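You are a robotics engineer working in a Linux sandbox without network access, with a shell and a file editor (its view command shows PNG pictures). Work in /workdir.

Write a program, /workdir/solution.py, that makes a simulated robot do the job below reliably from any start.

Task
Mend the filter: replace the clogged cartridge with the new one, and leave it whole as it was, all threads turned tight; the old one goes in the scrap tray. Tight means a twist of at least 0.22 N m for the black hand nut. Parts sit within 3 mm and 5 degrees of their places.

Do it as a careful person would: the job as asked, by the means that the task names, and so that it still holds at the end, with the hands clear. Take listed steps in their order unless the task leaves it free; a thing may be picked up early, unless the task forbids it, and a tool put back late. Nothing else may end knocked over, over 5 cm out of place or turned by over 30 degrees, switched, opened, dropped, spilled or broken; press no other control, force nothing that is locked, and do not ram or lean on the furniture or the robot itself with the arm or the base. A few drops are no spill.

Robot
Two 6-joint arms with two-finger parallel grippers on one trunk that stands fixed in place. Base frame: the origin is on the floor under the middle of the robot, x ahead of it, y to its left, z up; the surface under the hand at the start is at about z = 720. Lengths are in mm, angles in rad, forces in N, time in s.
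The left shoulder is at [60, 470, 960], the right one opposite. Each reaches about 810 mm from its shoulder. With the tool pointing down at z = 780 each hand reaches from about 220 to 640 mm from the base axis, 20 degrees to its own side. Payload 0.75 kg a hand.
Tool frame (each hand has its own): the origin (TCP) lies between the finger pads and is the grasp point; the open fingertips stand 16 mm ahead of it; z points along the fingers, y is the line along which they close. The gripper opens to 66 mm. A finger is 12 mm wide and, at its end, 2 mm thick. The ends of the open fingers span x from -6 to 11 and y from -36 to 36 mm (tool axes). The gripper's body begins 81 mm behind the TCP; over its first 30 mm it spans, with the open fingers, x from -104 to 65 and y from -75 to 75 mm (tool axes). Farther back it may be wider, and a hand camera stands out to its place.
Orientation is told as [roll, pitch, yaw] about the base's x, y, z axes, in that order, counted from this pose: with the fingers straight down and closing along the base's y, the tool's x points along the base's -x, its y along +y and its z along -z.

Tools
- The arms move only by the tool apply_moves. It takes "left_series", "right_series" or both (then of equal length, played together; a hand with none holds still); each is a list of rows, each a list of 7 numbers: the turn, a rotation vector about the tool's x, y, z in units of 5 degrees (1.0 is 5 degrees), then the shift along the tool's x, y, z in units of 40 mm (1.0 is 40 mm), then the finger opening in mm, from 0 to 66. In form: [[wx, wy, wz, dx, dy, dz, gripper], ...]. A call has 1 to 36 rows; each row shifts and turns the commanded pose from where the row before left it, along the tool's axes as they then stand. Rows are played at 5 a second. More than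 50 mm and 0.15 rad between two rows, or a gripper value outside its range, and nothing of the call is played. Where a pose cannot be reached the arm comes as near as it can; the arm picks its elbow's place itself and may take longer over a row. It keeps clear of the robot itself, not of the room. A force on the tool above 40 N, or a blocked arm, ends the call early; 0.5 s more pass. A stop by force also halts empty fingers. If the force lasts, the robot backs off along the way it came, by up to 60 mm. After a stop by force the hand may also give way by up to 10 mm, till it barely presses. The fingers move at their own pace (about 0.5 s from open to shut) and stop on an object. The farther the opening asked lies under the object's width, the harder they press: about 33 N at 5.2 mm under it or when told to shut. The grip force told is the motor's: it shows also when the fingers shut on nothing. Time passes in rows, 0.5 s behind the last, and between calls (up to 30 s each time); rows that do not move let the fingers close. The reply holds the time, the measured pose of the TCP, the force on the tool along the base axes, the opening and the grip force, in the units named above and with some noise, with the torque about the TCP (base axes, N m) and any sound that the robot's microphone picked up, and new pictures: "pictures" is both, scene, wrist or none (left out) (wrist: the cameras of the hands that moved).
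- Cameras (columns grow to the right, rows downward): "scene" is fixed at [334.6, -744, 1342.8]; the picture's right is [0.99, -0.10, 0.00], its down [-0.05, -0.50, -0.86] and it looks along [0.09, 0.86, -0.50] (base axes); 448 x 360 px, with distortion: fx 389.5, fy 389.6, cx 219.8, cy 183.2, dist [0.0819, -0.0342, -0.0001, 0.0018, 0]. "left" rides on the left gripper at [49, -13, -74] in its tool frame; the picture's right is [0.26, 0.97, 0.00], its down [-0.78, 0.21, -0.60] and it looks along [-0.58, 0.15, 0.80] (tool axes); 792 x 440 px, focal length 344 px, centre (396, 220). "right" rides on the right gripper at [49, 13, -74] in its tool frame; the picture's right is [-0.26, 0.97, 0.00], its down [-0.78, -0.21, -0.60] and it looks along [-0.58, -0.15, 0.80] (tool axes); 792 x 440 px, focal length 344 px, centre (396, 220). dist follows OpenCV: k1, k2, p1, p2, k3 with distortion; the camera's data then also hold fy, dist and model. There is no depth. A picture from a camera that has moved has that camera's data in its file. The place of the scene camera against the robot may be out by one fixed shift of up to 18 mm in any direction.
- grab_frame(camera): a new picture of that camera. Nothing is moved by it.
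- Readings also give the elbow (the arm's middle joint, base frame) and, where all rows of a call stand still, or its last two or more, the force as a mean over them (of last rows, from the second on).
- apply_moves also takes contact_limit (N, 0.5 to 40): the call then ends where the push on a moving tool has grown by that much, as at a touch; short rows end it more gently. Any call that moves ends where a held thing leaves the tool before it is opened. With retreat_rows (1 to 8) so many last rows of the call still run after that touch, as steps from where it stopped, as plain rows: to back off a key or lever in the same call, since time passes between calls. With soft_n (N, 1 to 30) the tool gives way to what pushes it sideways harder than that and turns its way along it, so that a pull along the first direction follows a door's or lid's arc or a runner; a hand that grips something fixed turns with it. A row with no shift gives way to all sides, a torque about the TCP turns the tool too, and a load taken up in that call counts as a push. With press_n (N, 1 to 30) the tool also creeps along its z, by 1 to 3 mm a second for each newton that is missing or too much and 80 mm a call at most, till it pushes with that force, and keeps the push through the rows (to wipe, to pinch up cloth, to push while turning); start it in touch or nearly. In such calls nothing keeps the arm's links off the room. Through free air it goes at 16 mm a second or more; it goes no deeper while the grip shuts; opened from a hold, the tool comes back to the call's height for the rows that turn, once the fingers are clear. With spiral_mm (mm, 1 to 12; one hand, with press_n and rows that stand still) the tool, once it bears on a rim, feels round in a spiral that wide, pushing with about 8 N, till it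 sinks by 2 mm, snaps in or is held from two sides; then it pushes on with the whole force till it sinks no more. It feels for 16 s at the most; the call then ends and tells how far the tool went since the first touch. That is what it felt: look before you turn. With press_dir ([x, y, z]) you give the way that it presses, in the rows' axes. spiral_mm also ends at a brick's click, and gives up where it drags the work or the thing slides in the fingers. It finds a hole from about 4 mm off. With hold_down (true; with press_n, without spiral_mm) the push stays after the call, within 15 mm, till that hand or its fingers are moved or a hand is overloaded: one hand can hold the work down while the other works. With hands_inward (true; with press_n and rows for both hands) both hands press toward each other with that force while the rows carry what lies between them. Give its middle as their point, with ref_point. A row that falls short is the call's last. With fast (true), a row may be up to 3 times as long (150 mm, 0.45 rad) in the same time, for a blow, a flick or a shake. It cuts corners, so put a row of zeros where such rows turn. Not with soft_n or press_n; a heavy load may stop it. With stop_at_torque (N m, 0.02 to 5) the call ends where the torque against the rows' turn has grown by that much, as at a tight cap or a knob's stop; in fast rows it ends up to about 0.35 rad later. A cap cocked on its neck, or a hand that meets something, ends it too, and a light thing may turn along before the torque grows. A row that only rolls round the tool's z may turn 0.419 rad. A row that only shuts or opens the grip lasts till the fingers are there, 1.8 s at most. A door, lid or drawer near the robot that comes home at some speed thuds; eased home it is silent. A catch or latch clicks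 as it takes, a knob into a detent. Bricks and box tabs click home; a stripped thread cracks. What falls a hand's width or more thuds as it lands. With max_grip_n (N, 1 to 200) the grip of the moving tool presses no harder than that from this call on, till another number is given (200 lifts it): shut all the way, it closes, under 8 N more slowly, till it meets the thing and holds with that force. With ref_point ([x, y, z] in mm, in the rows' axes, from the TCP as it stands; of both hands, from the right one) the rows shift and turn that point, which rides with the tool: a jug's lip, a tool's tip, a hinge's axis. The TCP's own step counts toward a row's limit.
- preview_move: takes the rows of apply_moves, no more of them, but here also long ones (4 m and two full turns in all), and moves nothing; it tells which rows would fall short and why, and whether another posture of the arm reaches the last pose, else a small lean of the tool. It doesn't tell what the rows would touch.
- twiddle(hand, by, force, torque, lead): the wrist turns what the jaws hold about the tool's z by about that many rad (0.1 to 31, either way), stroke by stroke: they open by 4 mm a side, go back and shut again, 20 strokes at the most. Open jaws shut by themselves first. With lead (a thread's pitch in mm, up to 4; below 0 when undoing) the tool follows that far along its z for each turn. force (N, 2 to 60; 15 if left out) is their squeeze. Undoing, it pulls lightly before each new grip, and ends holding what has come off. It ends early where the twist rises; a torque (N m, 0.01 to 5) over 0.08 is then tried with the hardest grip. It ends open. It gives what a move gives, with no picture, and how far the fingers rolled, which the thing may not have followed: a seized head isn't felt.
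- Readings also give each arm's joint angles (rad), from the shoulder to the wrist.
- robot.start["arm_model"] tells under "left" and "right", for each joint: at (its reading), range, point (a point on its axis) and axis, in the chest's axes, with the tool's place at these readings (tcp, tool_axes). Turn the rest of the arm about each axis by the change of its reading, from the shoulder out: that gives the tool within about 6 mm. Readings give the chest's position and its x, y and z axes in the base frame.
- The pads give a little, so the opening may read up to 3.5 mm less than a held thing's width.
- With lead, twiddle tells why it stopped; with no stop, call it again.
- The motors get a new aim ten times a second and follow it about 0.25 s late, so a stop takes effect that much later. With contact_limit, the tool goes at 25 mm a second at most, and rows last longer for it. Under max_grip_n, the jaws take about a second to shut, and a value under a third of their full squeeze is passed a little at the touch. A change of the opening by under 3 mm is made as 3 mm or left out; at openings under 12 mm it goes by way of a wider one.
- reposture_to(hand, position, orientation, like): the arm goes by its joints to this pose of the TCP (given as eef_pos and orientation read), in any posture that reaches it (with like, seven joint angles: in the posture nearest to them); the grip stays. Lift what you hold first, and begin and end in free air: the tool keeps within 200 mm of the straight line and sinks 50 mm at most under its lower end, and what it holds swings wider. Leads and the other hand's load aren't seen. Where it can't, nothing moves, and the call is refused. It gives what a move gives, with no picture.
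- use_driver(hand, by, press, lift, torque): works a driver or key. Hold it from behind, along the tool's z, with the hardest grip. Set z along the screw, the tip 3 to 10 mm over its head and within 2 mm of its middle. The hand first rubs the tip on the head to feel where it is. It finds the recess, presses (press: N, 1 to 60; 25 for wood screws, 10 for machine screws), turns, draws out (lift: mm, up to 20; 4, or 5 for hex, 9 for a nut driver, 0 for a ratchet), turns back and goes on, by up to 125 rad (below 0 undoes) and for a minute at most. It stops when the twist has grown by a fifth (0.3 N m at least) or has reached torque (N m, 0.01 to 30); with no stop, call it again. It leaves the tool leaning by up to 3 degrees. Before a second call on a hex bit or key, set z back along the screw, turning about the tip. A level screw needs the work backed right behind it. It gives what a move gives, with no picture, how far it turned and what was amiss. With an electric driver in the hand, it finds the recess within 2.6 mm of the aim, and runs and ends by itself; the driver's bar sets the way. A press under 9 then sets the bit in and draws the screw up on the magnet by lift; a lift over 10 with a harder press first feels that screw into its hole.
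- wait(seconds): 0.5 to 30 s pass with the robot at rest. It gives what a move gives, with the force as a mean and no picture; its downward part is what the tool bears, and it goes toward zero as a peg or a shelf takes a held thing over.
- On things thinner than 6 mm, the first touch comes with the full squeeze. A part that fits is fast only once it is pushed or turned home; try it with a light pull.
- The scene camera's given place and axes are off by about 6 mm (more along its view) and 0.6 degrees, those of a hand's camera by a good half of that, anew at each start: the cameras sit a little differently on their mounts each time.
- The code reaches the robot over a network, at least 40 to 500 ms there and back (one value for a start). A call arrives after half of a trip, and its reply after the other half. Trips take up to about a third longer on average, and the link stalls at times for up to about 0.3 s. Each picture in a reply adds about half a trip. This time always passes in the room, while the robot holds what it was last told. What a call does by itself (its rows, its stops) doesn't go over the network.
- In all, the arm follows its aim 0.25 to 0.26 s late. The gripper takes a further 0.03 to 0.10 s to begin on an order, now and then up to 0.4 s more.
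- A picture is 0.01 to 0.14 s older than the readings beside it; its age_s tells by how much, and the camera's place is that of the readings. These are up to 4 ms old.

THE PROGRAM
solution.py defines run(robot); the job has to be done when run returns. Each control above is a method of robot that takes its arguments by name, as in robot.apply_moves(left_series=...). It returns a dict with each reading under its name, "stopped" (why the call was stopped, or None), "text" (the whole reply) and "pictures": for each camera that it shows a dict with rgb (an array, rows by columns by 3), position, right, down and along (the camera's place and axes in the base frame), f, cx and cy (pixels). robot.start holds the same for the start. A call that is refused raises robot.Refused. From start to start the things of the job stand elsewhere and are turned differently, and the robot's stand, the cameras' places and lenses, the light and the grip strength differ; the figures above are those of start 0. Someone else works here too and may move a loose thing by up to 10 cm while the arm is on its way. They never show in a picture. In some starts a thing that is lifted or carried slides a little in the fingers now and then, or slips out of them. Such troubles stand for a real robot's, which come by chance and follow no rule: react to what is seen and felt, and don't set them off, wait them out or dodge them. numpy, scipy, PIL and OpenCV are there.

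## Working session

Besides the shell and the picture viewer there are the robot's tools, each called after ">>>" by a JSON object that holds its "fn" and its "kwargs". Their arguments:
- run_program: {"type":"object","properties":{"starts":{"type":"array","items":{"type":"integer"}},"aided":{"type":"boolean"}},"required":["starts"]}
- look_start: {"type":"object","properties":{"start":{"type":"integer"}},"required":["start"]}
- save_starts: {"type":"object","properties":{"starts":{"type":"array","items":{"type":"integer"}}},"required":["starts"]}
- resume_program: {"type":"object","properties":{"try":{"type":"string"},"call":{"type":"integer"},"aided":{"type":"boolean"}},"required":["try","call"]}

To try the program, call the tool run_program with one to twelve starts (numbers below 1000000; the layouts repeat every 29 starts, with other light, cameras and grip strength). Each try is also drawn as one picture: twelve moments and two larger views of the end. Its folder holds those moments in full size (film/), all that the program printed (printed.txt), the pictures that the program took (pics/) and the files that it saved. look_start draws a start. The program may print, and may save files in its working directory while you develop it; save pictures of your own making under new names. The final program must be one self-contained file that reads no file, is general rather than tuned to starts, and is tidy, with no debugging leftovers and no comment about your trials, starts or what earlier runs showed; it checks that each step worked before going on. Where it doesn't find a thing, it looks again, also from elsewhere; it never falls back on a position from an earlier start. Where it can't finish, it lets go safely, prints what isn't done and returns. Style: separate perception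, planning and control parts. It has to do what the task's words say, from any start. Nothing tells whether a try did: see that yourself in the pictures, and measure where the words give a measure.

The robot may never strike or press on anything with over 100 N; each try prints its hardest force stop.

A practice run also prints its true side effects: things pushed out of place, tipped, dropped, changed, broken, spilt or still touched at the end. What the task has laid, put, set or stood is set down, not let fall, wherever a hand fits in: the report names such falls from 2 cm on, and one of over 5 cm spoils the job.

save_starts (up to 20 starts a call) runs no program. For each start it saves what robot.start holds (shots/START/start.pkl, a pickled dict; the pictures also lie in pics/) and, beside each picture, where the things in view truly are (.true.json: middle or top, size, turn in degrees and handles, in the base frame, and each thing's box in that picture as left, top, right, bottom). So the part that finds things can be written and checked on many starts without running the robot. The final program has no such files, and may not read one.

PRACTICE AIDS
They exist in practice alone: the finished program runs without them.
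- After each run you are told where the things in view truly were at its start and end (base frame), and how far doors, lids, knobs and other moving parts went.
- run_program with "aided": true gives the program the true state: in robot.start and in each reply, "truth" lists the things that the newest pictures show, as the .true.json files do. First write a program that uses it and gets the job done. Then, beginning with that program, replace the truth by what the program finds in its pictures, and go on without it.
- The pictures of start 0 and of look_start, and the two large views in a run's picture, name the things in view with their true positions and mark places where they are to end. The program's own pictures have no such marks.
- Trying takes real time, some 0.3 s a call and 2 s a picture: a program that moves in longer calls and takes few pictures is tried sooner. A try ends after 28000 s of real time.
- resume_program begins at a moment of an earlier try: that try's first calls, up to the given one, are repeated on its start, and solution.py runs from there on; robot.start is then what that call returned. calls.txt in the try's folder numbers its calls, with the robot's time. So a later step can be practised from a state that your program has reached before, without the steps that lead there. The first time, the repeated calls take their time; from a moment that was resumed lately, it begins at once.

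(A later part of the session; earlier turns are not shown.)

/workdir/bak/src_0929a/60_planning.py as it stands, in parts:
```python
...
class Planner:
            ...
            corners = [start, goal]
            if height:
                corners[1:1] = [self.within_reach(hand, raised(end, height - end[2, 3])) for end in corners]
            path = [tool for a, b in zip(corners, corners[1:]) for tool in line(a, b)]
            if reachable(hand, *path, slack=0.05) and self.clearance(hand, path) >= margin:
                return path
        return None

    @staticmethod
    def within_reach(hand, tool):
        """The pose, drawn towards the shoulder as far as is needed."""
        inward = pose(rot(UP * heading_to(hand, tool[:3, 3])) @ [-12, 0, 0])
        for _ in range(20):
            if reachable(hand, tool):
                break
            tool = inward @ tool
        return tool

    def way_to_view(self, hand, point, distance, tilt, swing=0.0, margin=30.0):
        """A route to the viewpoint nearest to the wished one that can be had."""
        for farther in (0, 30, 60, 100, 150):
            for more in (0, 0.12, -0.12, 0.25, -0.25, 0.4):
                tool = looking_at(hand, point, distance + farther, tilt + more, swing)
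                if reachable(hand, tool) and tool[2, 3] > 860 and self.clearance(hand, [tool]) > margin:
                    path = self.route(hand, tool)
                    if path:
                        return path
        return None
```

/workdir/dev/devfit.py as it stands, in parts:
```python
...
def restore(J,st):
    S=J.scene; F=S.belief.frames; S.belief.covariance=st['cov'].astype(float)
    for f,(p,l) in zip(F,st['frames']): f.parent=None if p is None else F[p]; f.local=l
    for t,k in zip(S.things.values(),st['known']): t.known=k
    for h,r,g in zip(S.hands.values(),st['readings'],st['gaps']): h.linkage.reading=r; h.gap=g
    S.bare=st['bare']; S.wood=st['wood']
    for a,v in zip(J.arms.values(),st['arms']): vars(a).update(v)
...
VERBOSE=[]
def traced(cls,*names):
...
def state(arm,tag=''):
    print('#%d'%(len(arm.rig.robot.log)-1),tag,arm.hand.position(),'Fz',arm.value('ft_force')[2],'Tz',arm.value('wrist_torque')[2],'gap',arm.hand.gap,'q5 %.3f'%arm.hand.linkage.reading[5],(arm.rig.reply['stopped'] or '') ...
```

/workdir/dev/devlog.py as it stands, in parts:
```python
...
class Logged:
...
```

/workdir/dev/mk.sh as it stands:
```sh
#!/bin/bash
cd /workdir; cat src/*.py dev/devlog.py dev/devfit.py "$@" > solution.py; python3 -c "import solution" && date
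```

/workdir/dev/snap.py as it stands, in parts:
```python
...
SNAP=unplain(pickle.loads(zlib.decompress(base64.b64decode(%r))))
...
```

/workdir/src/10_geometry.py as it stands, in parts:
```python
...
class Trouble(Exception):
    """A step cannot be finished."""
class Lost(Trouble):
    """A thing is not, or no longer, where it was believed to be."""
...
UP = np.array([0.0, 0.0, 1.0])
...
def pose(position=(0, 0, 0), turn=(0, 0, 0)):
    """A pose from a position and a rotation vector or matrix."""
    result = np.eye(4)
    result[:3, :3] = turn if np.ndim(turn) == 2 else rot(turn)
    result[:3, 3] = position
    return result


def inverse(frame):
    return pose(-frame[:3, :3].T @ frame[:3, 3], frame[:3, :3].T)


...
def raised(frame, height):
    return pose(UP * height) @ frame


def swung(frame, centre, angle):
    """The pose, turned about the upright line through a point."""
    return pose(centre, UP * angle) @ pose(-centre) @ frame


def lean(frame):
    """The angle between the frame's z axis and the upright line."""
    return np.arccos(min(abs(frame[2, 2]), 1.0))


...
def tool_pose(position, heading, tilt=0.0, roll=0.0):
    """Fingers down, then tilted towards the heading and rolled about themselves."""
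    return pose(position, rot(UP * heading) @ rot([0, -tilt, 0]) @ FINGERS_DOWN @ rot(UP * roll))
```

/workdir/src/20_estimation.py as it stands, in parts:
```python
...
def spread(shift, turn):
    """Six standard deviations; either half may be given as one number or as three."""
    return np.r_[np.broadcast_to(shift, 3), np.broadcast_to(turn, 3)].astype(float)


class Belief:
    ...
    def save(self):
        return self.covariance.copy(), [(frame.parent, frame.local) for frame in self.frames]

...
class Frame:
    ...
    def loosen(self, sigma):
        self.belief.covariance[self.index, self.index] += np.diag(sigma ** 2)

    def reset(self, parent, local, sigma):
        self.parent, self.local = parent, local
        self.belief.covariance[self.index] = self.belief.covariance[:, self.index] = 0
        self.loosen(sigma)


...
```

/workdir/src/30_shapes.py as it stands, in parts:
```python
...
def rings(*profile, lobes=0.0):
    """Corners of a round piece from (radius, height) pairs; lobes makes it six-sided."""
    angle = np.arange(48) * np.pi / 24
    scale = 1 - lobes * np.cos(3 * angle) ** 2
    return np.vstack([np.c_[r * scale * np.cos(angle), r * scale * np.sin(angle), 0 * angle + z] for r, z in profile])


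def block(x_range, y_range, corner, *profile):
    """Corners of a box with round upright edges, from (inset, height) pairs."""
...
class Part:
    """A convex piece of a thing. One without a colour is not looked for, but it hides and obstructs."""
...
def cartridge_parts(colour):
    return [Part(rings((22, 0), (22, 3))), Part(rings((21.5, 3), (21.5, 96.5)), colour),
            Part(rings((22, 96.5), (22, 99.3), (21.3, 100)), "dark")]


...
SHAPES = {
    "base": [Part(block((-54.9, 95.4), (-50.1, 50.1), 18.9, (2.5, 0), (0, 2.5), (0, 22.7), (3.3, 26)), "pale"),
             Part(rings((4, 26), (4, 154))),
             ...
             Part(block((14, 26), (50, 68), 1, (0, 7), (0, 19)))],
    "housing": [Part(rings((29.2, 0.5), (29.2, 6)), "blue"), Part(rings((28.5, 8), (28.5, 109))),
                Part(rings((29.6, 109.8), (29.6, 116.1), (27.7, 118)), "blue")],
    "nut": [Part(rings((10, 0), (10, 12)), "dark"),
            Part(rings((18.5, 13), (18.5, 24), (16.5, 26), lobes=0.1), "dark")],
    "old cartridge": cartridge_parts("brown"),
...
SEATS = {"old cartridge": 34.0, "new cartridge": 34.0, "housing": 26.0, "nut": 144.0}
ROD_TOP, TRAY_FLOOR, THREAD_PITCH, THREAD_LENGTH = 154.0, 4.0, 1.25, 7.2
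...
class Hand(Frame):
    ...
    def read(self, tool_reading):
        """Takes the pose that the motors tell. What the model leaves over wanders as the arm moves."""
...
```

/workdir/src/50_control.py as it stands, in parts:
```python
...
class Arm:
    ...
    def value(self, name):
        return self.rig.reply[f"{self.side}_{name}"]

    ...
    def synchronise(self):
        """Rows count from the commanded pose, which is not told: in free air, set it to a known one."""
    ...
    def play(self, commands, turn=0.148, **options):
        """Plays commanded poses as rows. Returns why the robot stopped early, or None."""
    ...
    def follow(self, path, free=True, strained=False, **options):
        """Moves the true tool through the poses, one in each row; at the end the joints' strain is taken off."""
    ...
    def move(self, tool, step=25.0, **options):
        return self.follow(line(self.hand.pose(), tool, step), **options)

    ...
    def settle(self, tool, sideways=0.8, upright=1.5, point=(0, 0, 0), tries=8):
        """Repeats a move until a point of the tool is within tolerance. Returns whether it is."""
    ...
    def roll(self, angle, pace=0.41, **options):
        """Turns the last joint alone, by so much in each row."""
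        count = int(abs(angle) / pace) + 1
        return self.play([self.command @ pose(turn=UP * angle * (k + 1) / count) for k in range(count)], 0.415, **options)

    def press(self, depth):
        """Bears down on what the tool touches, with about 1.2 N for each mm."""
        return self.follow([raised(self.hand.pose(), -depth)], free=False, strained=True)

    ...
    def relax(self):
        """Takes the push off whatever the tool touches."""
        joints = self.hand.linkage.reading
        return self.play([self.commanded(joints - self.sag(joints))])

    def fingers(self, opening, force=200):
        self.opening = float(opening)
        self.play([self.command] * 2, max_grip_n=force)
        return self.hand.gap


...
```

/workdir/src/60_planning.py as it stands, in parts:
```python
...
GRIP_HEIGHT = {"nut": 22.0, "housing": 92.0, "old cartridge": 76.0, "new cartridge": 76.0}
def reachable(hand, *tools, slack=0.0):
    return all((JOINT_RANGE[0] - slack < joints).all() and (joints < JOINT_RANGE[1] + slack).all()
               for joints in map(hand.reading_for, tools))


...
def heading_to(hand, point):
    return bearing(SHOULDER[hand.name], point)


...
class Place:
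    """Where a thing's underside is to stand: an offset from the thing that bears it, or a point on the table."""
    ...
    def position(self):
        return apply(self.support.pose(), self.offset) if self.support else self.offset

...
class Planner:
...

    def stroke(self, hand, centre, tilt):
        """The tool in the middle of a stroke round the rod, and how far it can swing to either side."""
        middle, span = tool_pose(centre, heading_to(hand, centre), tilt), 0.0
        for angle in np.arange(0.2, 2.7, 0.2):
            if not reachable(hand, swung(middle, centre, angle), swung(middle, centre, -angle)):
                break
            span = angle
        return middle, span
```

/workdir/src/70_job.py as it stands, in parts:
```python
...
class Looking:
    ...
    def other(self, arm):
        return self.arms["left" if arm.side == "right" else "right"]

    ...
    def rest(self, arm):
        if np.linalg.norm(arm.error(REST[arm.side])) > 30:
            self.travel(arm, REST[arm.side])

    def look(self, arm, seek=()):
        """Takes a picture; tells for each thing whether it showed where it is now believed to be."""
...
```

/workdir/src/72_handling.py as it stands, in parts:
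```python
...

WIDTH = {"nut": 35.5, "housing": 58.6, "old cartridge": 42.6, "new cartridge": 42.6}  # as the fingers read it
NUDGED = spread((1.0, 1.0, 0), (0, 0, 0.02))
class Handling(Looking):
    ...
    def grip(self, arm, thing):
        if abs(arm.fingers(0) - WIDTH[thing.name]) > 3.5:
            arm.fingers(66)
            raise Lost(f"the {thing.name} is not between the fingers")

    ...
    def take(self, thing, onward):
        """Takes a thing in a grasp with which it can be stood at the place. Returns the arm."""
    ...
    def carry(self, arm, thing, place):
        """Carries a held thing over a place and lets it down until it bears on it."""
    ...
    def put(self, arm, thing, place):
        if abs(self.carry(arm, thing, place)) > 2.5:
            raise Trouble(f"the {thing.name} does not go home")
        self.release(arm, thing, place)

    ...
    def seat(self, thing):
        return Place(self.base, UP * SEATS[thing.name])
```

```bash
cd /workdir; tail -3 runs/017_start25/calls.txt; python3 - <<'E'
def sub(f,a,b):
    s=open(f).read(); assert s.count(a)==1,(f,a,s.count(a)); open(f,'w').write(s.replace(a,b))
f='src/30_shapes.py'
sub(f,'''    return [Part(rings((22, 0), (22, 3))), Part(rings((21.5, 3), (21.5, 96.5)), colour),
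            Part(rings((22, 96.5), (22, 99.3), (21.3, 100)), "dark")]''','''    return [Part(rings((21.6, 0), (21.85, 0.3), (21.85, 5.4)), "dark"), Part(rings((21.5, 5.4), (21.5, 94.6)), colour),
            Part(rings((21.85, 94.6), (21.85, 99.7), (21.6, 100)), "dark")]''')
sub(f,"block((-54.9, 95.4), (-50.1, 50.1), 18.9, (2.5, 0), (0, 2.5), (0, 22.7), (3.3, 26))","block((-55, 95.4), (-50, 50), 18.7, (2.5, 0), (0, 2.3), (0, 23), (2.9, 26))")
sub(f,"rings((29.2, 0.5), (29.2, 6))","rings((29.3, 0.6), (29.3, 6.9))")
sub(f,"rings((29.6, 109.8), (29.6, 116.1), (27.7, 118))","rings((29.8, 110), (29.8, 116.1), (27.9, 118))")
sub(f,"rings((10, 0), (10, 12))","rings((10.1, 0), (10.1, 13.4))")
sub(f,"rings((18.5, 13), (18.5, 24), (16.5, 26), lobes=0.1)","rings((18.7, 13.4), (18.7, 24.5), (16.7, 26), lobes=0.19)")
sub('src/72_handling.py','"old cartridge": 42.6, "new cartridge": 42.6','"old cartridge": 43.2, "new cartridge": 43.2')
sub('src/60_planning.py','''    def stroke(self, hand, centre, tilt):
        """The tool in the middle of a stroke round the rod, and how far it can swing to either side."""
        middle, span = tool_pose(centre, heading_to(hand, centre), tilt), 0.0
        for angle in np.arange(0.2, 2.7, 0.2):
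            if not reachable(hand, swung(middle, centre, angle), swung(middle, centre, -angle)):
                break
            span = angle
        return middle, span
''','''    @staticmethod
    def stroke(hand, centre):
        """The least tilt with which a hand can swing round the nut, and how far it can to either side."""
        top = centre + UP * 8
        for tilt in (0.0, 0.06, 0.12, 0.18, 0.25, 0.35, 0.5):
            middle, span = tool_pose(top, heading_to(hand, top), tilt), 0.0
            while span < 2.5 and reachable(hand, *(swung(middle, top, side * (span + 0.2)) for side in (1, 0, -1))):
                span += 0.2
            if span > 0.9:
                return tilt, span
        raise Trouble("the nut cannot be turned from here")
''')
E
cat > src/74_threading.py <<'E'


# ======================================================================================
# The job, part 3: undoing the nut and doing it up
# ======================================================================================

LEAD = THREAD_PITCH / (2 * np.pi)
TIGHT = 0.38  # N m at the wrist, whose friction takes up to 0.06 of it


class Threading(Handling):
    """Angles are counted about the upright line: positive ones undo the nut."""

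    def nut_height(self):
        return self.nut.local[2, 3] - SEATS["nut"]

    def nut_centre(self):
        return self.nut.position() + UP * GRIP_HEIGHT["nut"]

    def stroke_pose(self, arm, tilt, angle):
        centre = self.nut_centre()
        return swung(tool_pose(centre, heading_to(arm.hand, centre), tilt), centre, angle)

    def stroke_angle(self, arm):
        middle = self.stroke_pose(arm, 0, 0)
        across = middle[:3, :3].T @ arm.hand.pose()[:3, 1]
        return np.arctan2(across[0], across[1])

    def swing(self, arm, angle, pace=0.41, depth=0.0, **options):
        """Turns the hand about the rod. Returns how far it went and whether it was stopped."""
        start, tool = self.stroke_angle(arm), arm.hand.pose()
        if lean(tool) < 0.035:
            if depth:
                arm.press(depth)
            stopped = arm.roll(-angle, pace, **options)
        else:
            angles = np.linspace(0, angle, int(abs(angle) / min(pace, 0.13)) + 2)[1:]
            path = [raised(swung(tool, self.nut_centre(), part), -depth) for part in angles]
            stopped = arm.follow(path, free=False, strained=depth > 0, **options)
        return self.stroke_angle(arm) - start, bool(stopped)

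    def turn_nut(self, arm, angle, **options):
        """Swings the gripping hand, and takes it that the nut has followed."""
        turned, stopped = self.swing(arm, angle, **options)
        rise = min(turned * LEAD, max(0.0, THREAD_LENGTH - self.nut_height()))
        self.nut.local = pose(UP * rise) @ self.nut.local @ pose(turn=UP * turned)
        self.nut.loosen(spread((0.1, 0.1, 0.05 + 0.04 * abs(turned)), (0, 0, 0.03)))
        self.base.loosen(NUDGED)
        return turned, stopped

    def regrip(self, arm, side):
        """Takes a new grip on the nut at one end of the swing. Returns the angle to the other end."""
        if arm.opening < 40:
            arm.relax()
        arm.fingers(52)
        if not arm.command_known:
            arm.synchronise()
        tilt, span = self.planner.stroke(arm.hand, self.nut_centre())
        if abs(lean(arm.hand.pose()) - tilt) > 0.025:
            arm.move(self.stroke_pose(arm, tilt, self.stroke_angle(arm)))
        self.swing(arm, side * span - self.stroke_angle(arm))
        if not self.look(arm).get("nut"):
            raise Lost("the nut is not seen")
        arm.settle(self.stroke_pose(arm, tilt, side * span), 0.8, 2.0, tries=5)
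        self.grip(arm, self.nut)
        return -2 * side * span

    def twist(self, arm):
        """The wrist's torque in the direction that tightens, as a mean over a moment's rest."""
        arm.play([arm.command] * 4)
        return arm.value("wrist_torque")[2]

    def do_up(self, arm):
        for _ in range(40):
            left = self.regrip(arm, 1)
            quick = max(left, -max(0.0, self.nut_height() - 1.0) / LEAD)
            stopped = False
            if quick < -0.5:
                turned, stopped = self.turn_nut(arm, quick, depth=4.0, stop_at_torque=0.15)
                left -= turned
            if left < -0.3 and not stopped:
                turned, stopped = self.turn_nut(arm, left, pace=0.1, depth=8.0, stop_at_torque=0.1)
                left -= turned
            if stopped:
                for _ in range(12):
                    self.twist(arm)
                    self.look(self.other(arm))
                    arm.roll(0.04)
                return
E
python3 dev/snap.py 017 116
cat > dev/x4.py <<'E'
traced(Handling,'reach','lift','take','line_up','carry','release','put','park')
traced(Threading,'regrip','turn_nut')
traced(Arm,'feel','fingers','relax','press','roll')
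VERBOSE[:]=['base','nut','housing','new']
def tw(s,arm):
    arm.play([arm.command]*4); state(arm,'twist')
    if abs(arm.value("wrist_torque")[2])>0.42: arm.fingers(52); s.look(arm); raise Trouble('enough')
Threading.twist=tw
def explore(J):
    restore(J,SNAP); nut=J.nut
    for t in (J.new,J.housing):
        a=J.take(t,J.seat(t)); J.put(a,t,J.seat(t))
    place=Place(J.base,UP*(144+THREAD_LENGTH))
    a=J.take(nut,place); h=J.carry(a,nut,place); J.look(a)
    if abs(h)>2: return
    nut.reset(J.base,inverse(J.base.pose())@nut.pose(),spread(.5,(.005,.005,.05)))
    J.turn_nut(a,-2.5-J.stroke_angle(a),depth=4,stop_at_torque=.15); J.look(J.other(a)); J.look(a)
    J.do_up(a)
def run(robot):
    robot=Logged(robot)
    try: explore(Threading(robot))
    except Exception: traceback.print_exc()
    finally: robot.save()
E
dev/mk.sh dev/snapdata.py dev/x4.py; python3 - <<'E'
exec(open('/workdir/dev/core.py').read())
for a in (-1,2):
    c=np.array([400,0,880.]); M=tool_pose(c,.7); T=swung(tool_pose(c,.7,.1),c,a); x=M[:3,:3].T@T[:3,1]; print(a,np.arctan2(x[0],x[1]))
E
```

```text
359 758.1 s grab_frame
360 760.6 s apply_moves
361 760.9 s grab_frame
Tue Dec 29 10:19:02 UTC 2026
-1 -0.9999999999999999
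2 2.0
```

>>> {"fn": "resume_program", "kwargs": {"try": "017_start25", "call": 360, "aided": true}}

```text
start 25: the program ran to its end; ended at 1253 s after 301 calls; force stops 0; side effects: filter nut is still touched; picture: runs/018_start25/film.png
truly, at the start (base frame, mm): water filter base middle [388.0, -113.0, 797.0], turned -107.0 degrees; new cartridge middle [519.0, -47.0, 770.0], turned -173.0 degrees; clear filter housing middle [392.0, -69.0, 805.0], turned -107.0 degrees; black hand nut middle [392.0, -69.0, 877.0], turned -107.0 degrees; clogged cartridge middle [392.0, -69.0, 804.0], turned -107.0 degrees; filter scrap top [560.0, 140.0, 724.0], turned -87.0 degrees; scrap tray middle [560.0, 140.0, 737.0], turned -87.0 degrees
truly, at the end (base frame, mm): water filter base middle [369.0, -109.0, 797.0], turned -111.0 degrees; new cartridge middle [376.0, -66.0, 804.0], turned 180.0 degrees; clear filter housing middle [377.0, -66.0, 805.0], turned -111.0 degrees; black hand nut middle [376.0, -66.0, 877.0], turned 102.0 degrees; clogged cartridge middle [545.0, -456.0, 770.0], turned -148.0 degrees; filter scrap top [560.0, 140.0, 724.0], turned -87.0 degrees; scrap tray middle [560.0, 140.0, 737.0], turned -87.0 degrees; leaflet middle [812.0, -7.0, 853.0], turned -86.0 degrees
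st [381.  -67.5 888.1] Fz 0.3 Tz 0.26 gap 35.5 q5 1.862 
#282 l base 85 0.66 0.5 | tray 88 0.93 0.3
      T water fil [ 375. -109.  797.] y-103.0 t0 | new cartr [ 0.  -0.2 84. ] y-172.0 t0 | clear fil [ 1.  -0.2 85. ] y-102.0 t0 | black han [  0.   -0.2 157. ] y117.0 t0 |
#283 roll 0.04 -> None [381.2 -67.4 888.1] Fz 1.6 Tz 0.33 gap 35.5 q5 1.893 
#284 twist [381.1 -67.5 888.1] Fz 0.3 Tz 0.33 gap 35.5 q5 1.897 
#285 l base 85 0.69 0.4 | tray 88 0.94 0.3
      T water fil [ 375. -109.  797.] y-103.0 t0 | new cartr [ 0.  -0.2 84. ] y-172.0 t0 | clear fil [ 1.  -0.2 85. ] y-102.0 t0 | black han [  0.   -0.2 157. ] y115.0 t0 |
#286 roll 0.04 -> None [381.1 -67.2 888.1] Fz 0.2 Tz 0.36 gap 35.5 q5 1.930 
#287 twist [381.2 -67.4 888.1] Fz -0.4 Tz 0.27 gap 35.5 q5 1.938 
#288 l base 85 0.67 0.3 | tray 88 0.93 0.3
      T water fil [ 375. -109.  797.] y-104.0 t0 | new cartr [-0.7 -0.2 84. ] y-173.0 t0 | clear fil [ 0.3 -0.2 85. ] y-103.0 t0 | black han [ -0.7  -0.2 157. ] y112.0 t0 |
#289 roll 0.04 -> None [381.4 -67.6 888.1] Fz 0.0 Tz 0.42 gap 35.5 q5 1.965 
#290 twist [381.4 -67.6 888.1] Fz 0.0 Tz 0.35 gap 35.5 q5 1.969 
#291 l base 86 0.58 0.3 | tray 88 0.94 0.3
      T water fil [ 374. -109.  797.] y-105.0 t0 | new cartr [-0.5 -1.2 84. ] y-173.0 t0 | clear fil [ 0.5 -0.2 85. ] y-104.0 t0 | black han [ -0.5  -1.2 157. ] y111.0 t0 |
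#292 roll 0.04 -> None [381.4 -67.7 888.1] Fz 1.6 Tz 0.4 gap 35.5 q5 2.008 
#293 twist [381.4 -67.7 888.1] Fz 1.3 Tz 0.38 gap 35.5 q5 2.010 
#294 l base 85 0.56 0.5 | tray 88 0.94 0.3
      T water fil [ 373. -109.  797.] y-106.0 t0 | new cartr [-0.3 -1.1 84. ] y-175.0 t0 | clear fil [ 0.7 -0.1 85. ] y-105.0 t0 | black han [ -0.3  -1.1 157. ] y108.0 t0 |
#295 roll 0.04 -> None [381.6 -67.9 888.2] Fz 0.3 Tz 0.17 gap 35.5 q5 2.061 
#296 twist [381.7 -67.8 888.1] Fz 3.3 Tz 0.29 gap 35.5 q5 2.063 
#297 l base 89 0.48 0.3 | tray 88 0.94 0.4
      T water fil [ 371. -109.  797.] y-109.0 t0 | new cartr [-0.6 -0.9 84. ] y-177.0 t0 | clear fil [ 0.4 -0.9 85. ] y-108.0 t0 | black han [ -0.6  -0.9 157. ] y105.0 t0 |
#298 roll 0.04 -> None [381.6 -68.  888.1] Fz -0.4 Tz 0.22 gap 35.5 q5 2.102 
#299 twist [381.6 -68.  888.1] Fz -0.2 Tz 0.25 gap 35.5 q5 2.104 
#300 l base 89 0.44 0.3 | tray 88 0.94 0.3
      T water fil [ 370. -109.  797.] y-110.0 t0 | new cartr [-0.4 -0.8 84. ] y-179.0 t0 | clear fil [ 0.6 -0.8 85. ] y-110.0 t0 | black han [ -0.4  -0.8 157. ] y103.0 t0 |
#301 roll 0.04 -> None [381.5 -67.8 888.1] Fz 0.3 Tz 0.46 gap 35.5 q5 2.125
```

```bash
cd /workdir; cat > dev/p.sh <<'E'
#!/bin/bash
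# compact view of a run's printed.txt
sed 's/water fil/B/; s/clear fil/H/; s/black han/N/; s/clogged c/O/; s/new cartr/W/; s/  */ /g; s/\. / /g; s/\.0 / /g; s/ -> None//; s/\[ /[/g' /workdir/runs/$1*/printed.txt | cut -c1-${2:-170}
E
chmod +x dev/p.sh; dev/p.sh 018 | head -n -38 | awk '/^ T/{sub(/.*\| [HW] /,"  T.. "); } {print}' | grep -v "^#.*fingers 5\|relax" | head -330
```

```text
#0 t761 > take Widge 
#1 t765 > reach right Widge 
#3 r new 145 0.90 1.1 | tray 107 0.75 1.1
  T.. [-25.9 -346.2 59 ] y-139 t0 | N [96.1 -237.2 13 ] y111 t0 |
#5 r new 217 0.91 1.4 | tray 90 0.89 1.0
  T.. [-25.9 -346.2 59 ] y-139 t0 | N [96.1 -237.2 13 ] y111 t0 |
 < reach True
#10 fingers 0.00 -> 43.3 [523.2 -50.2 796 ] Fz -0.1 Tz 0.01 gap 43.3 q5 0.008 
#10 t782 > lift right Widge 
 < lift True
#13 t788 > put right Widge 
#13 t788 > carry right Widge 
#17 l base 106 0.69 0.5 | nut 22 0.84 0.3 | old 54 0.62 0.1 | new 92 0.89 0.5 | tray 125 0.70 0.8 [new [1.8 2.4 171.7] lean 0.4]
  T.. [-25.9 -346.2 59 ] y-139 t0 | N [96.1 -237.2 13 ] y111 t0 |
#17 t796 > line_up right Widge 130.00 0.80
#18 r new 259 0.89 1.6 [new [1.8 2.6 171.8] lean 0.8]
  T.. [-25.9 -346.2 59 ] y-139 t0 | N [96.1 -237.2 13 ] y111 t0 |
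#19 l base 105 0.72 0.2 | nut 22 0.79 0.2 | old 54 0.63 0.1 | new 92 0.90 0.5 | tray 125 0.70 0.8 [new [1.9 2.5 171.8] lean 0.8]
  T.. [-25.9 -346.2 59 ] y-139 t0 | N [96.1 -237.2 13 ] y111 t0 |
#28 r new 259 0.89 0.5 [new [0.4 1.4 168 ] lean 0.2]
  T.. [-25.9 -346.2 59 ] y-139 t0 | N [96.1 -237.2 13 ] y111 t0 |
#29 l base 105 0.78 0.4 | nut 22 0.84 0.2 | old 54 0.64 0.2 | new 92 0.90 1 | tray 124 0.69 0.8 [new [0.5 1.4 168.1] lean 0.2]
  T.. [-25.9 -346.2 59 ] y-139 t0 | N [96.1 -237.2 13 ] y111 t0 |
#35 r new 259 0.89 0.3 [new [-0.7 -0.1 165.3] lean 0.1]
  T.. [-25.9 -346.2 59 ] y-139 t0 | N [96.1 -237.2 13 ] y111 t0 |
#36 l base 105 0.70 0.2 | nut 22 0.84 0.3 | old 54 0.63 0.1 | new 91 0.89 0.5 | tray 124 0.70 0.6 [new [-0.7 -0.1 165.2] lean 0.1]
  T.. [-25.9 -346.2 59 ] y-139 t0 | N [96.1 -237.2 13 ] y111 t0 |
#38 t828 > line_up right Widge 26.00 0.80
#39 r base 57 0.99 0.8 | new 257 0.74 0.8 [new [-1.3 -1.3 63.7] lean 0.1]
  T.. [-25.9 -346.2 59 ] y-139 t0 | N [96.1 -237.2 13 ] y111 t0 |
#40 l base 92 0.70 0.2 | new 78 0.82 0.4 | tray 124 0.69 0.7 [new [-1.3 -1.2 63.7] lean 0.1]
  T.. [-25.9 -346.2 59 ] y-139 t0 | N [96.1 -237.2 13 ] y111 t0 |
#49 r base 56 0.99 0.3 | new 257 0.73 0.7 [new [-0 1.2 61.2] lean 0.2]
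  T.. [-25.9 -346.2 59 ] y-139 t0 | N [96.1 -237.2 13 ] y111 t0 |
#50 l base 93 0.69 0.2 | new 76 0.80 0.3 | tray 124 0.69 0.6 [new [-0 1.1 61.2] lean 0.2]
  T.. [-25.9 -346.2 59 ] y-139 t0 | N [96.1 -237.2 13 ] y111 t0 |
#59 r base 59 0.98 0.6 | new 257 0.74 0.6 | tray 20 1.00 0.6 [new [-1.7 -1.6 56.9] lean 0.4]
  T.. [-25.9 -346.2 59 ] y-139 t0 | N [96.1 -237.2 13 ] y111 t0 |
#60 l base 93 0.69 0.2 | new 75 0.79 0.5 | tray 124 0.69 0.8 [new [-1.7 -1.6 56.9] lean 0.4]
  T.. [-25.9 -346.2 59 ] y-139 t0 | N [96.1 -237.2 13 ] y111 t0 |
#63 r base 58 0.99 0.4 | new 257 0.73 0.6 [new [-0.9 0.1 59.3] lean 0.1]
  T.. [-25.9 -346.2 59 ] y-139 t0 | N [96.1 -237.2 13 ] y111 t0 |
#64 l base 92 0.70 0.1 | new 76 0.78 0.3 | tray 124 0.69 0.6 [new [-0.9 0.1 59.3] lean 0.1]
  T.. [-25.9 -346.2 59 ] y-139 t0 | N [96.1 -237.2 13 ] y111 t0 |
#73 r base 55 0.97 0.2 | new 257 0.73 0.6 [new [-0.1 2.1 60.3] lean 0.4]
  T.. [-25.9 -346.2 59 ] y-139 t0 | N [96.1 -237.2 13 ] y111 t0 |
#74 l base 92 0.67 0.1 | new 76 0.79 0.5 | tray 124 0.69 0.5 [new [-0.1 2.1 60.4] lean 0.4]
  T.. [-25.9 -346.2 59 ] y-139 t0 | N [96.1 -237.2 13 ] y111 t0 |
#82 feel -> True [386.6 -73.2 830.3] Fz 1.6 Tz 0.1 gap 43.3 q5 0.085 
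#84 l base 88 0.64 0.1 | new 75 0.71 0.9 | tray 124 0.69 0.5 [new [1.2 -0.1 34 ] lean 0.4]
  T.. [-25.9 -346.2 59 ] y-139 t0 | N [96.1 -237.2 13 ] y111 t0 |
 < carry -0.04552360055174631
#84 t890 > release right Widge 
#85 fingers 66.00 -> 65.9 [387.1 -74.1 830.6] Fz -5.1 Tz -0.05 gap 65.9 q5 0.091 
#87 r base 257 0.85 0.9 | tray 108 0.83 0.7
  T.. [-25.9 -346.2 59 ] y-139 t0 | N [96.1 -237.2 13 ] y111 t0 |
 < release True
#87 t895 > take housing 
#88 t899 > reach right housing 
#90 r base 48 1.00 0.4 | hous 119 0.91 1.2 | old 108 0.82 1.2
  T.. [-25.9 -346.2 59 ] y-139 t0 | N [96.1 -237.2 13 ] y111 t0 |
#92 r hous 178 0.78 1.1 | old 130 0.84 0.5
  T.. [-25.9 -346.2 59 ] y-139 t0 | N [96.1 -237.2 13 ] y111 t0 |
 < reach True
#102 fingers 0.00 -> 58.2 [362.9 -418.4 813.6] Fz -0.5 Tz 0.04 gap 58.2 q5 0.014 
#102 t924 > lift right housing 
 < lift True
#105 t929 > put right housing 
#105 t929 > carry right housing 
#109 l base 201 0.79 0.4 | hous 41 0.81 1.2 | nut 21 0.75 0.2 | old 54 0.62 0.2 | tray 127 0.71 1 [hous [1.7 1 163 ] lean 0.3]
  T.. [1.1 0.8 222 ] y-98 t0 | N [96.1 -237.2 13 ] y111 t0 |
#109 t939 > line_up right housing 138.00 0.80
#110 r hous 169 0.89 1.1 [hous [0.7 1.9 163.3] lean 0.6]
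  T.. [1.1 0.8 222 ] y-98 t0 | N [96.1 -237.2 13 ] y111 t0 |
#111 l base 205 0.77 0.2 | hous 41 0.84 0.9 | nut 21 0.75 0.3 | old 54 0.64 0.1 | tray 127 0.72 0.7 [hous [0.8 1.7 163.4] lean 0.6]
  T.. [1.1 0.8 222 ] y-98 t0 | N [96.1 -237.2 13 ] y111 t0 |
#120 r hous 169 0.90 0.3 [hous [0.3 1.6 162.2] lean 0.1]
  T.. [0.1 0.8 221 ] y-98 t0 | N [96.1 -237.2 13 ] y111 t0 |
#121 l base 203 0.77 0.2 | hous 41 0.80 0.7 | nut 21 0.80 0.2 | old 54 0.63 0.3 | tray 126 0.71 0.8 [hous [0.4 1.5 162.3] lean 0.1]
  T.. [0.1 0.8 221 ] y-98 t0 | N [96.1 -237.2 13 ] y111 t0 |
#130 r hous 169 0.89 0.3 [hous [0.4 0.5 164.6] lean 0.0]
  T.. [0.1 -0.2 223 ] y-98 t0 | N [96.1 -237.2 13 ] y111 t0 |
#131 l base 206 0.76 0.4 | hous 41 0.83 0.8 | nut 21 0.80 0.3 | old 54 0.64 0.2 | tray 126 0.71 0.5 [hous [0.5 0.3 164.7] lean 0.0]
  T.. [0.1 -0.2 223 ] y-98 t0 | N [96.1 -237.2 13 ] y111 t0 |
#134 t978 > line_up right housing 26.00 0.80
#135 r base 71 0.97 0.4 | hous 169 0.85 0.6 | tray 47 1.00 0.5 [hous [-3.5 -3.2 49.6] lean 0.4]
  T.. [-2.9 -3.2 108 ] y-98 t0 | N [96.1 -237.2 13 ] y111 t0 |
#136 l base 110 0.67 0.2 | hous 40 0.74 0.5 | tray 126 0.71 0.6 [hous [-3.5 -3.3 49.7] lean 0.4]
  T.. [-2.9 -3.2 108 ] y-98 t0 | N [96.1 -237.2 13 ] y111 t0 |
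#145 r base 64 0.99 0.4 | hous 169 0.82 0.5 | tray 41 1.00 0.6 [hous [-0.4 -0.3 51 ] lean 0.0]
  T.. [0.1 -1.2 110 ] y-98 t0 | N [96.1 -237.2 13 ] y111 t0 |
#146 l base 110 0.69 0.2 | hous 40 0.73 0.7 | tray 126 0.71 0.4 [hous [-0.4 -0.4 51.1] lean 0.0]
  T.. [0.1 -1.2 110 ] y-98 t0 | N [96.1 -237.2 13 ] y111 t0 |
#153 feel -> True [387.7 -71.9 838.8] Fz 4.6 Tz 0.04 gap 58 q5 0.011 
#155 l base 89 0.72 0.5 | tray 126 0.70 0.5 [hous [1.4 1 26.3] lean 0.4]
  T.. [0.1 -0.2 85 ] y-98 t0 | N [96.1 -237.2 13 ] y111 t0 |
 < carry 0.3259289522571862
#155 t1006 > release right housing 
#156 fingers 66.00 -> 65.9 [388 -72.3 839 ] Fz -2.5 Tz -0.01 gap 65.9 q5 0.015 
#158 r base 216 0.93 0.6 | tray 124 0.83 0.5
  T.. [1.1 -0.2 85 ] y-98 t0 | N [96.1 -237.2 13 ] y111 t0 |
 < release True
#158 t1010 > take nut 
#159 t1015 > reach right nut 
#161 r nut 69 0.95 0.3 | old 144 0.85 1.2
  T.. [1.1 -0.2 85 ] y-98 t0 | N [96.1 -237.2 13 ] y111 t0 |
#163 r nut 96 0.74 0.5 | old 79 0.83 0.9
  T.. [1.1 -0.2 85 ] y-98 t0 | N [96.1 -237.2 13 ] y111 t0 |
 < reach True
#174 fingers 0.00 -> 35.7 [482.1 -308.5 742.4] Fz -0.3 Tz 0.08 gap 35.7 q5 0.007 
#174 t1040 > lift right nut 
 < lift True
#177 t1046 > carry right nut 
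#181 l base 104 0.84 1 | tray 89 0.93 0.3 [nut [1.3 1.2 166.3] lean 0.1]
  T.. [1.1 -0.2 85 ] y-98 t0 | N [1.1 0.8 180 ] y141 t0 |
#181 t1056 > line_up right nut 12.80 0.80
#182 r base 189 0.79 0.9 | nut 82 0.89 0.8 | tray 81 0.93 0.7 [nut [1.7 1.7 166.6] lean 0.5]
  T.. [1.1 -0.2 85 ] y-98 t0 | N [1.1 0.8 180 ] y141 t0 |
#183 l base 104 0.84 0.6 | tray 89 0.94 0.2 [nut [1.7 1.7 166.6] lean 0.5]
  T.. [1.1 -0.2 85 ] y-98 t0 | N [1.1 0.8 180 ] y141 t0 |
#189 r base 190 0.77 0.7 | nut 83 0.87 0.2 | tray 84 0.93 0.7 [nut [-0.3 0.3 163.7] lean 0.2]
  T.. [1.1 -0.2 85 ] y-98 t0 | N [-0.9 -1.2 177 ] y141 t0 |
#190 l base 103 0.80 0.4 | tray 88 0.94 0.2 [nut [-0.3 0.3 163.7] lean 0.2]
  T.. [1.1 -0.2 85 ] y-98 t0 | N [-0.9 -0.2 177 ] y141 t0 |
#194 feel -> True [386 -73.7 893.5] Fz 2.5 Tz -0.01 gap 35.7 q5 0.005 
#196 l base 99 0.78 0.3 | tray 87 0.93 0.5 [nut [0.9 0.4 151.7] lean 0.2]
  T.. [0.1 -0.2 85 ] y-98 t0 | N [0.1 -0.2 165 ] y141 t0 |
 < carry 0.505052265664176
#197 r base 196 0.80 2 | nut 83 0.82 0.2 | tray 89 0.92 0.5 [nut [0.5 0.7 152 ] lean 0.3]
  T.. [0.1 -0.2 85 ] y-98 t0 | N [0.1 -0.2 165 ] y141 t0 |
#197 t1075 > turn_nut right -2.51
#198 press 4.00 [386.4 -73.5 893.6] Fz 16 Tz 0.04 gap 35.7 q5 0.003 
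#199 roll 2.51 0.41 [386.5 -70.7 892.8] Fz 7.3 Tz 0.08 gap 35.7 q5 2.496 
#200 l base 102 0.81 0.3 | tray 88 0.91 0.5
  T.. [0.1 -0.2 85 ] y-98 t0 | N [0.1 -0.2 164 ] y-2 t0 |
#201 r base 252 0.73 2.1
  T.. [0.1 -0.2 85 ] y-98 t0 | N [0.1 -0.2 164 ] y-2 t0 |
#201 t1081 > regrip right 1.00
#204 roll -5.09 0.41 [387.3 -69.8 895.1] Fz 1 Tz 0.03 gap 51.9 q5 -2.586 
#205 r base 336 0.74 4.3
  T.. [0.9 -0.1 85 ] y-97 t0 | N [-0.1 -1.1 164 ] y-2 t0 |
#208 fingers 0.00 -> 35.3 [386.3 -72.3 892.5] Fz -0.1 Tz -0.03 gap 35.3 q5 -2.591 
 < regrip -5.2
#208 t1094 > turn_nut right -5.20
#209 press 4.00 [386.5 -72.4 892.4] Fz 15.5 Tz -0.03 gap 35.3 q5 -2.589 
#210 roll 5.20 0.41 [385.1 -72.3 891.6] Fz 8.8 Tz 0.08 gap 35.3 q5 2.600 
#210 t1098 > regrip right 1.00
#213 roll -5.19 0.41 [385.4 -72.2 892.7] Fz -1.2 Tz 0.03 gap 52.3 q5 -2.583 
#214 r base 333 0.75 2.1
  T.. [-0.1 -0.1 85 ] y-97 t0 | N [-0.1 -1.1 163 ] y61 t0 |
#216 fingers 0.00 -> 35.1 [385.4 -72.6 893.2] Fz -0.1 Tz -0.04 gap 35.1 q5 -2.593 
 < regrip -5.2
#216 t1109 > turn_nut right -5.20
#217 press 4.00 [385.4 -72.6 893.2] Fz 17 Tz 0.01 gap 35.1 q5 -2.593 
#218 roll 5.20 0.41 [384.6 -72 891.8] Fz 12.4 Tz 0.03 gap 34.9 q5 2.602 
#218 t1114 > regrip right 1.00
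#221 roll -5.20 0.41 [385.1 -71.6 892.5] Fz -3.1 Tz -0.06 gap 51.9 q5 -2.586 
#222 r base 328 0.78 1.3
  T.. [0.9 -0.1 85 ] y-98 t0 | N [-0.1 -0.1 162 ] y124 t0 |
#224 fingers 0.00 -> 34.9 [384.7 -72.3 891.9] Fz 0.5 Tz 0.05 gap 34.9 q5 -2.595 
 < regrip -5.2
#224 t1125 > turn_nut right -5.20
#225 press 4.00 [384.9 -72.3 891.8] Fz 15.1 Tz 0.02 gap 34.9 q5 -2.594 
#226 roll 5.20 0.41 [384.4 -72 890.5] Fz 11.6 Tz 0.04 gap 34.9 q5 2.598 
#226 t1130 > regrip right 1.00
#229 roll -5.20 0.41 [385.2 -71.7 890.9] Fz 0.3 Tz 0.07 gap 51.9 q5 -2.589 
#230 r base 329 0.78 1.1
  T.. [0.9 -0.1 85 ] y-98 t0 | N [-0.1 -0.1 161 ] y-174 t0 |
#233 fingers 0.00 -> 34.9 [383.9 -72.5 892.2] Fz 0.9 Tz 0.03 gap 34.9 q5 -2.598 
 < regrip -5.2
#233 t1142 > turn_nut right -5.20
#234 press 4.00 [384.1 -72.7 892.1] Fz 16.4 Tz 0 gap 34.9 q5 -2.598 
#235 roll 5.20 0.41 [384.5 -72.9 890.6] Fz 13.4 Tz 0.06 gap 34.9 q5 2.589 
#235 t1147 > regrip right 1.00
#238 roll -5.18 0.41 [385.1 -72.2 892.4] Fz -2.4 Tz -0.03 gap 51.9 q5 -2.585 
#239 r base 327 0.77 1.0
  T.. [0.1 -0.2 85 ] y-98 t0 | N [-0.9 -0.2 160 ] y-111 t0 |
#242 fingers 0.00 -> 35.1 [383.6 -72.4 887.9] Fz 0 Tz -0.03 gap 35.1 q5 -2.595 
 < regrip -5.2
#242 t1158 > turn_nut right -5.20
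#243 press 4.00 [383.7 -72.4 887.8] Fz 13.2 Tz -0.01 gap 35.1 q5 -2.596 
#244 roll 5.20 0.41 [384.1 -72.7 886.4] Fz 11.3 Tz 0.06 gap 35.1 q5 2.596 
#244 t1164 > regrip right 1.00
#247 roll -5.19 0.41 [384.7 -72 887.1] Fz -0.9 Tz 0.02 gap 52.1 q5 -2.584 
#248 r base 329 0.77 1.0
  T.. [0.9 -0.1 85 ] y-98 t0 | N [-0.1 -0.1 159 ] y-49 t0 |
#249 fingers 0.00 -> 35.3 [384.4 -72.2 887.5] Fz 0.5 Tz -0.06 gap 35.3 q5 -2.592 
 < regrip -5.2
#249 t1172 > turn_nut right -5.20
#250 press 4.00 [384.6 -72.2 887.4] Fz 15.6 Tz 0.02 gap 35.3 q5 -2.591 
#251 roll 5.20 0.41 [384.1 -71.8 886 ] Fz 13.8 Tz 0.03 gap 35.3 q5 2.606 
#251 t1177 > regrip right 1.00
#254 roll -5.20 0.41 [384.4 -71.3 886.5] Fz -0.7 Tz 0.02 gap 52.3 q5 -2.593 
#255 r base 332 0.77 1.1
  T.. [0.9 -0.1 85 ] y-98 t0 | N [-0.1 -0.1 158 ] y13 t0 |
#261 fingers 0.00 -> 35.5 [385.6 -71.5 889.9] Fz 0.1 Tz 0.01 gap 35.5 q5 -2.597 
 < regrip -5.2
#261 t1193 > turn_nut right -0.78
#262 press 4.00 [385.7 -71.8 889.8] Fz 11.5 Tz 0.02 gap 35.5 q5 -2.598 
#263 roll 0.78 0.41 [385.4 -72.3 889.5] Fz 15.1 Tz 0.04 gap 35.5 q5 -1.830 
#263 t1196 > turn_nut right -4.43
#264 press 8.00 [385.3 -72.3 889.5] Fz 19.5 Tz 0.08 gap 35.5 q5 -1.826 
#265 roll 4.43 0.10 -> stopped in row 36 (right hand): the torque grew by the amoun [381.1 -68.1 888.2] Fz 0.5 Tz -0.01 gap 35.5 q5 1.693 stopped in row 36 (right hand): 
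#266 twist [381.1 -68.1 888.2] Fz -1.1 Tz -0.07 gap 35.5 q5 1.693 
#267 l base 87 0.46 1.3 | tray 88 0.93 0.4
  T.. [0 0.8 85 ] y-102 t0 | N [-1 -0.2 157 ] y126 t0 |
#268 roll 0.04 [381.1 -68 888.2] Fz 0.3 Tz 0.12 gap 35.5 q5 1.709 
#269 twist [381.1 -68 888.2] Fz -0.2 Tz 0.13 gap 35.5 q5 1.711 
#270 l base 87 0.65 1 | tray 88 0.93 0.4
  T.. [0 -0.2 85 ] y-102 t0 | N [-1 -1.2 157 ] y125 t0 |
#271 roll 0.04 [381.1 -67.9 888.2] Fz -0.7 Tz 0.2 gap 35.5 q5 1.745 
#272 twist [381.1 -67.8 888.2] Fz 0.2 Tz 0.13 gap 35.5 q5 1.747 
#273 l base 86 0.65 0.7 | tray 88 0.93 0.3
```

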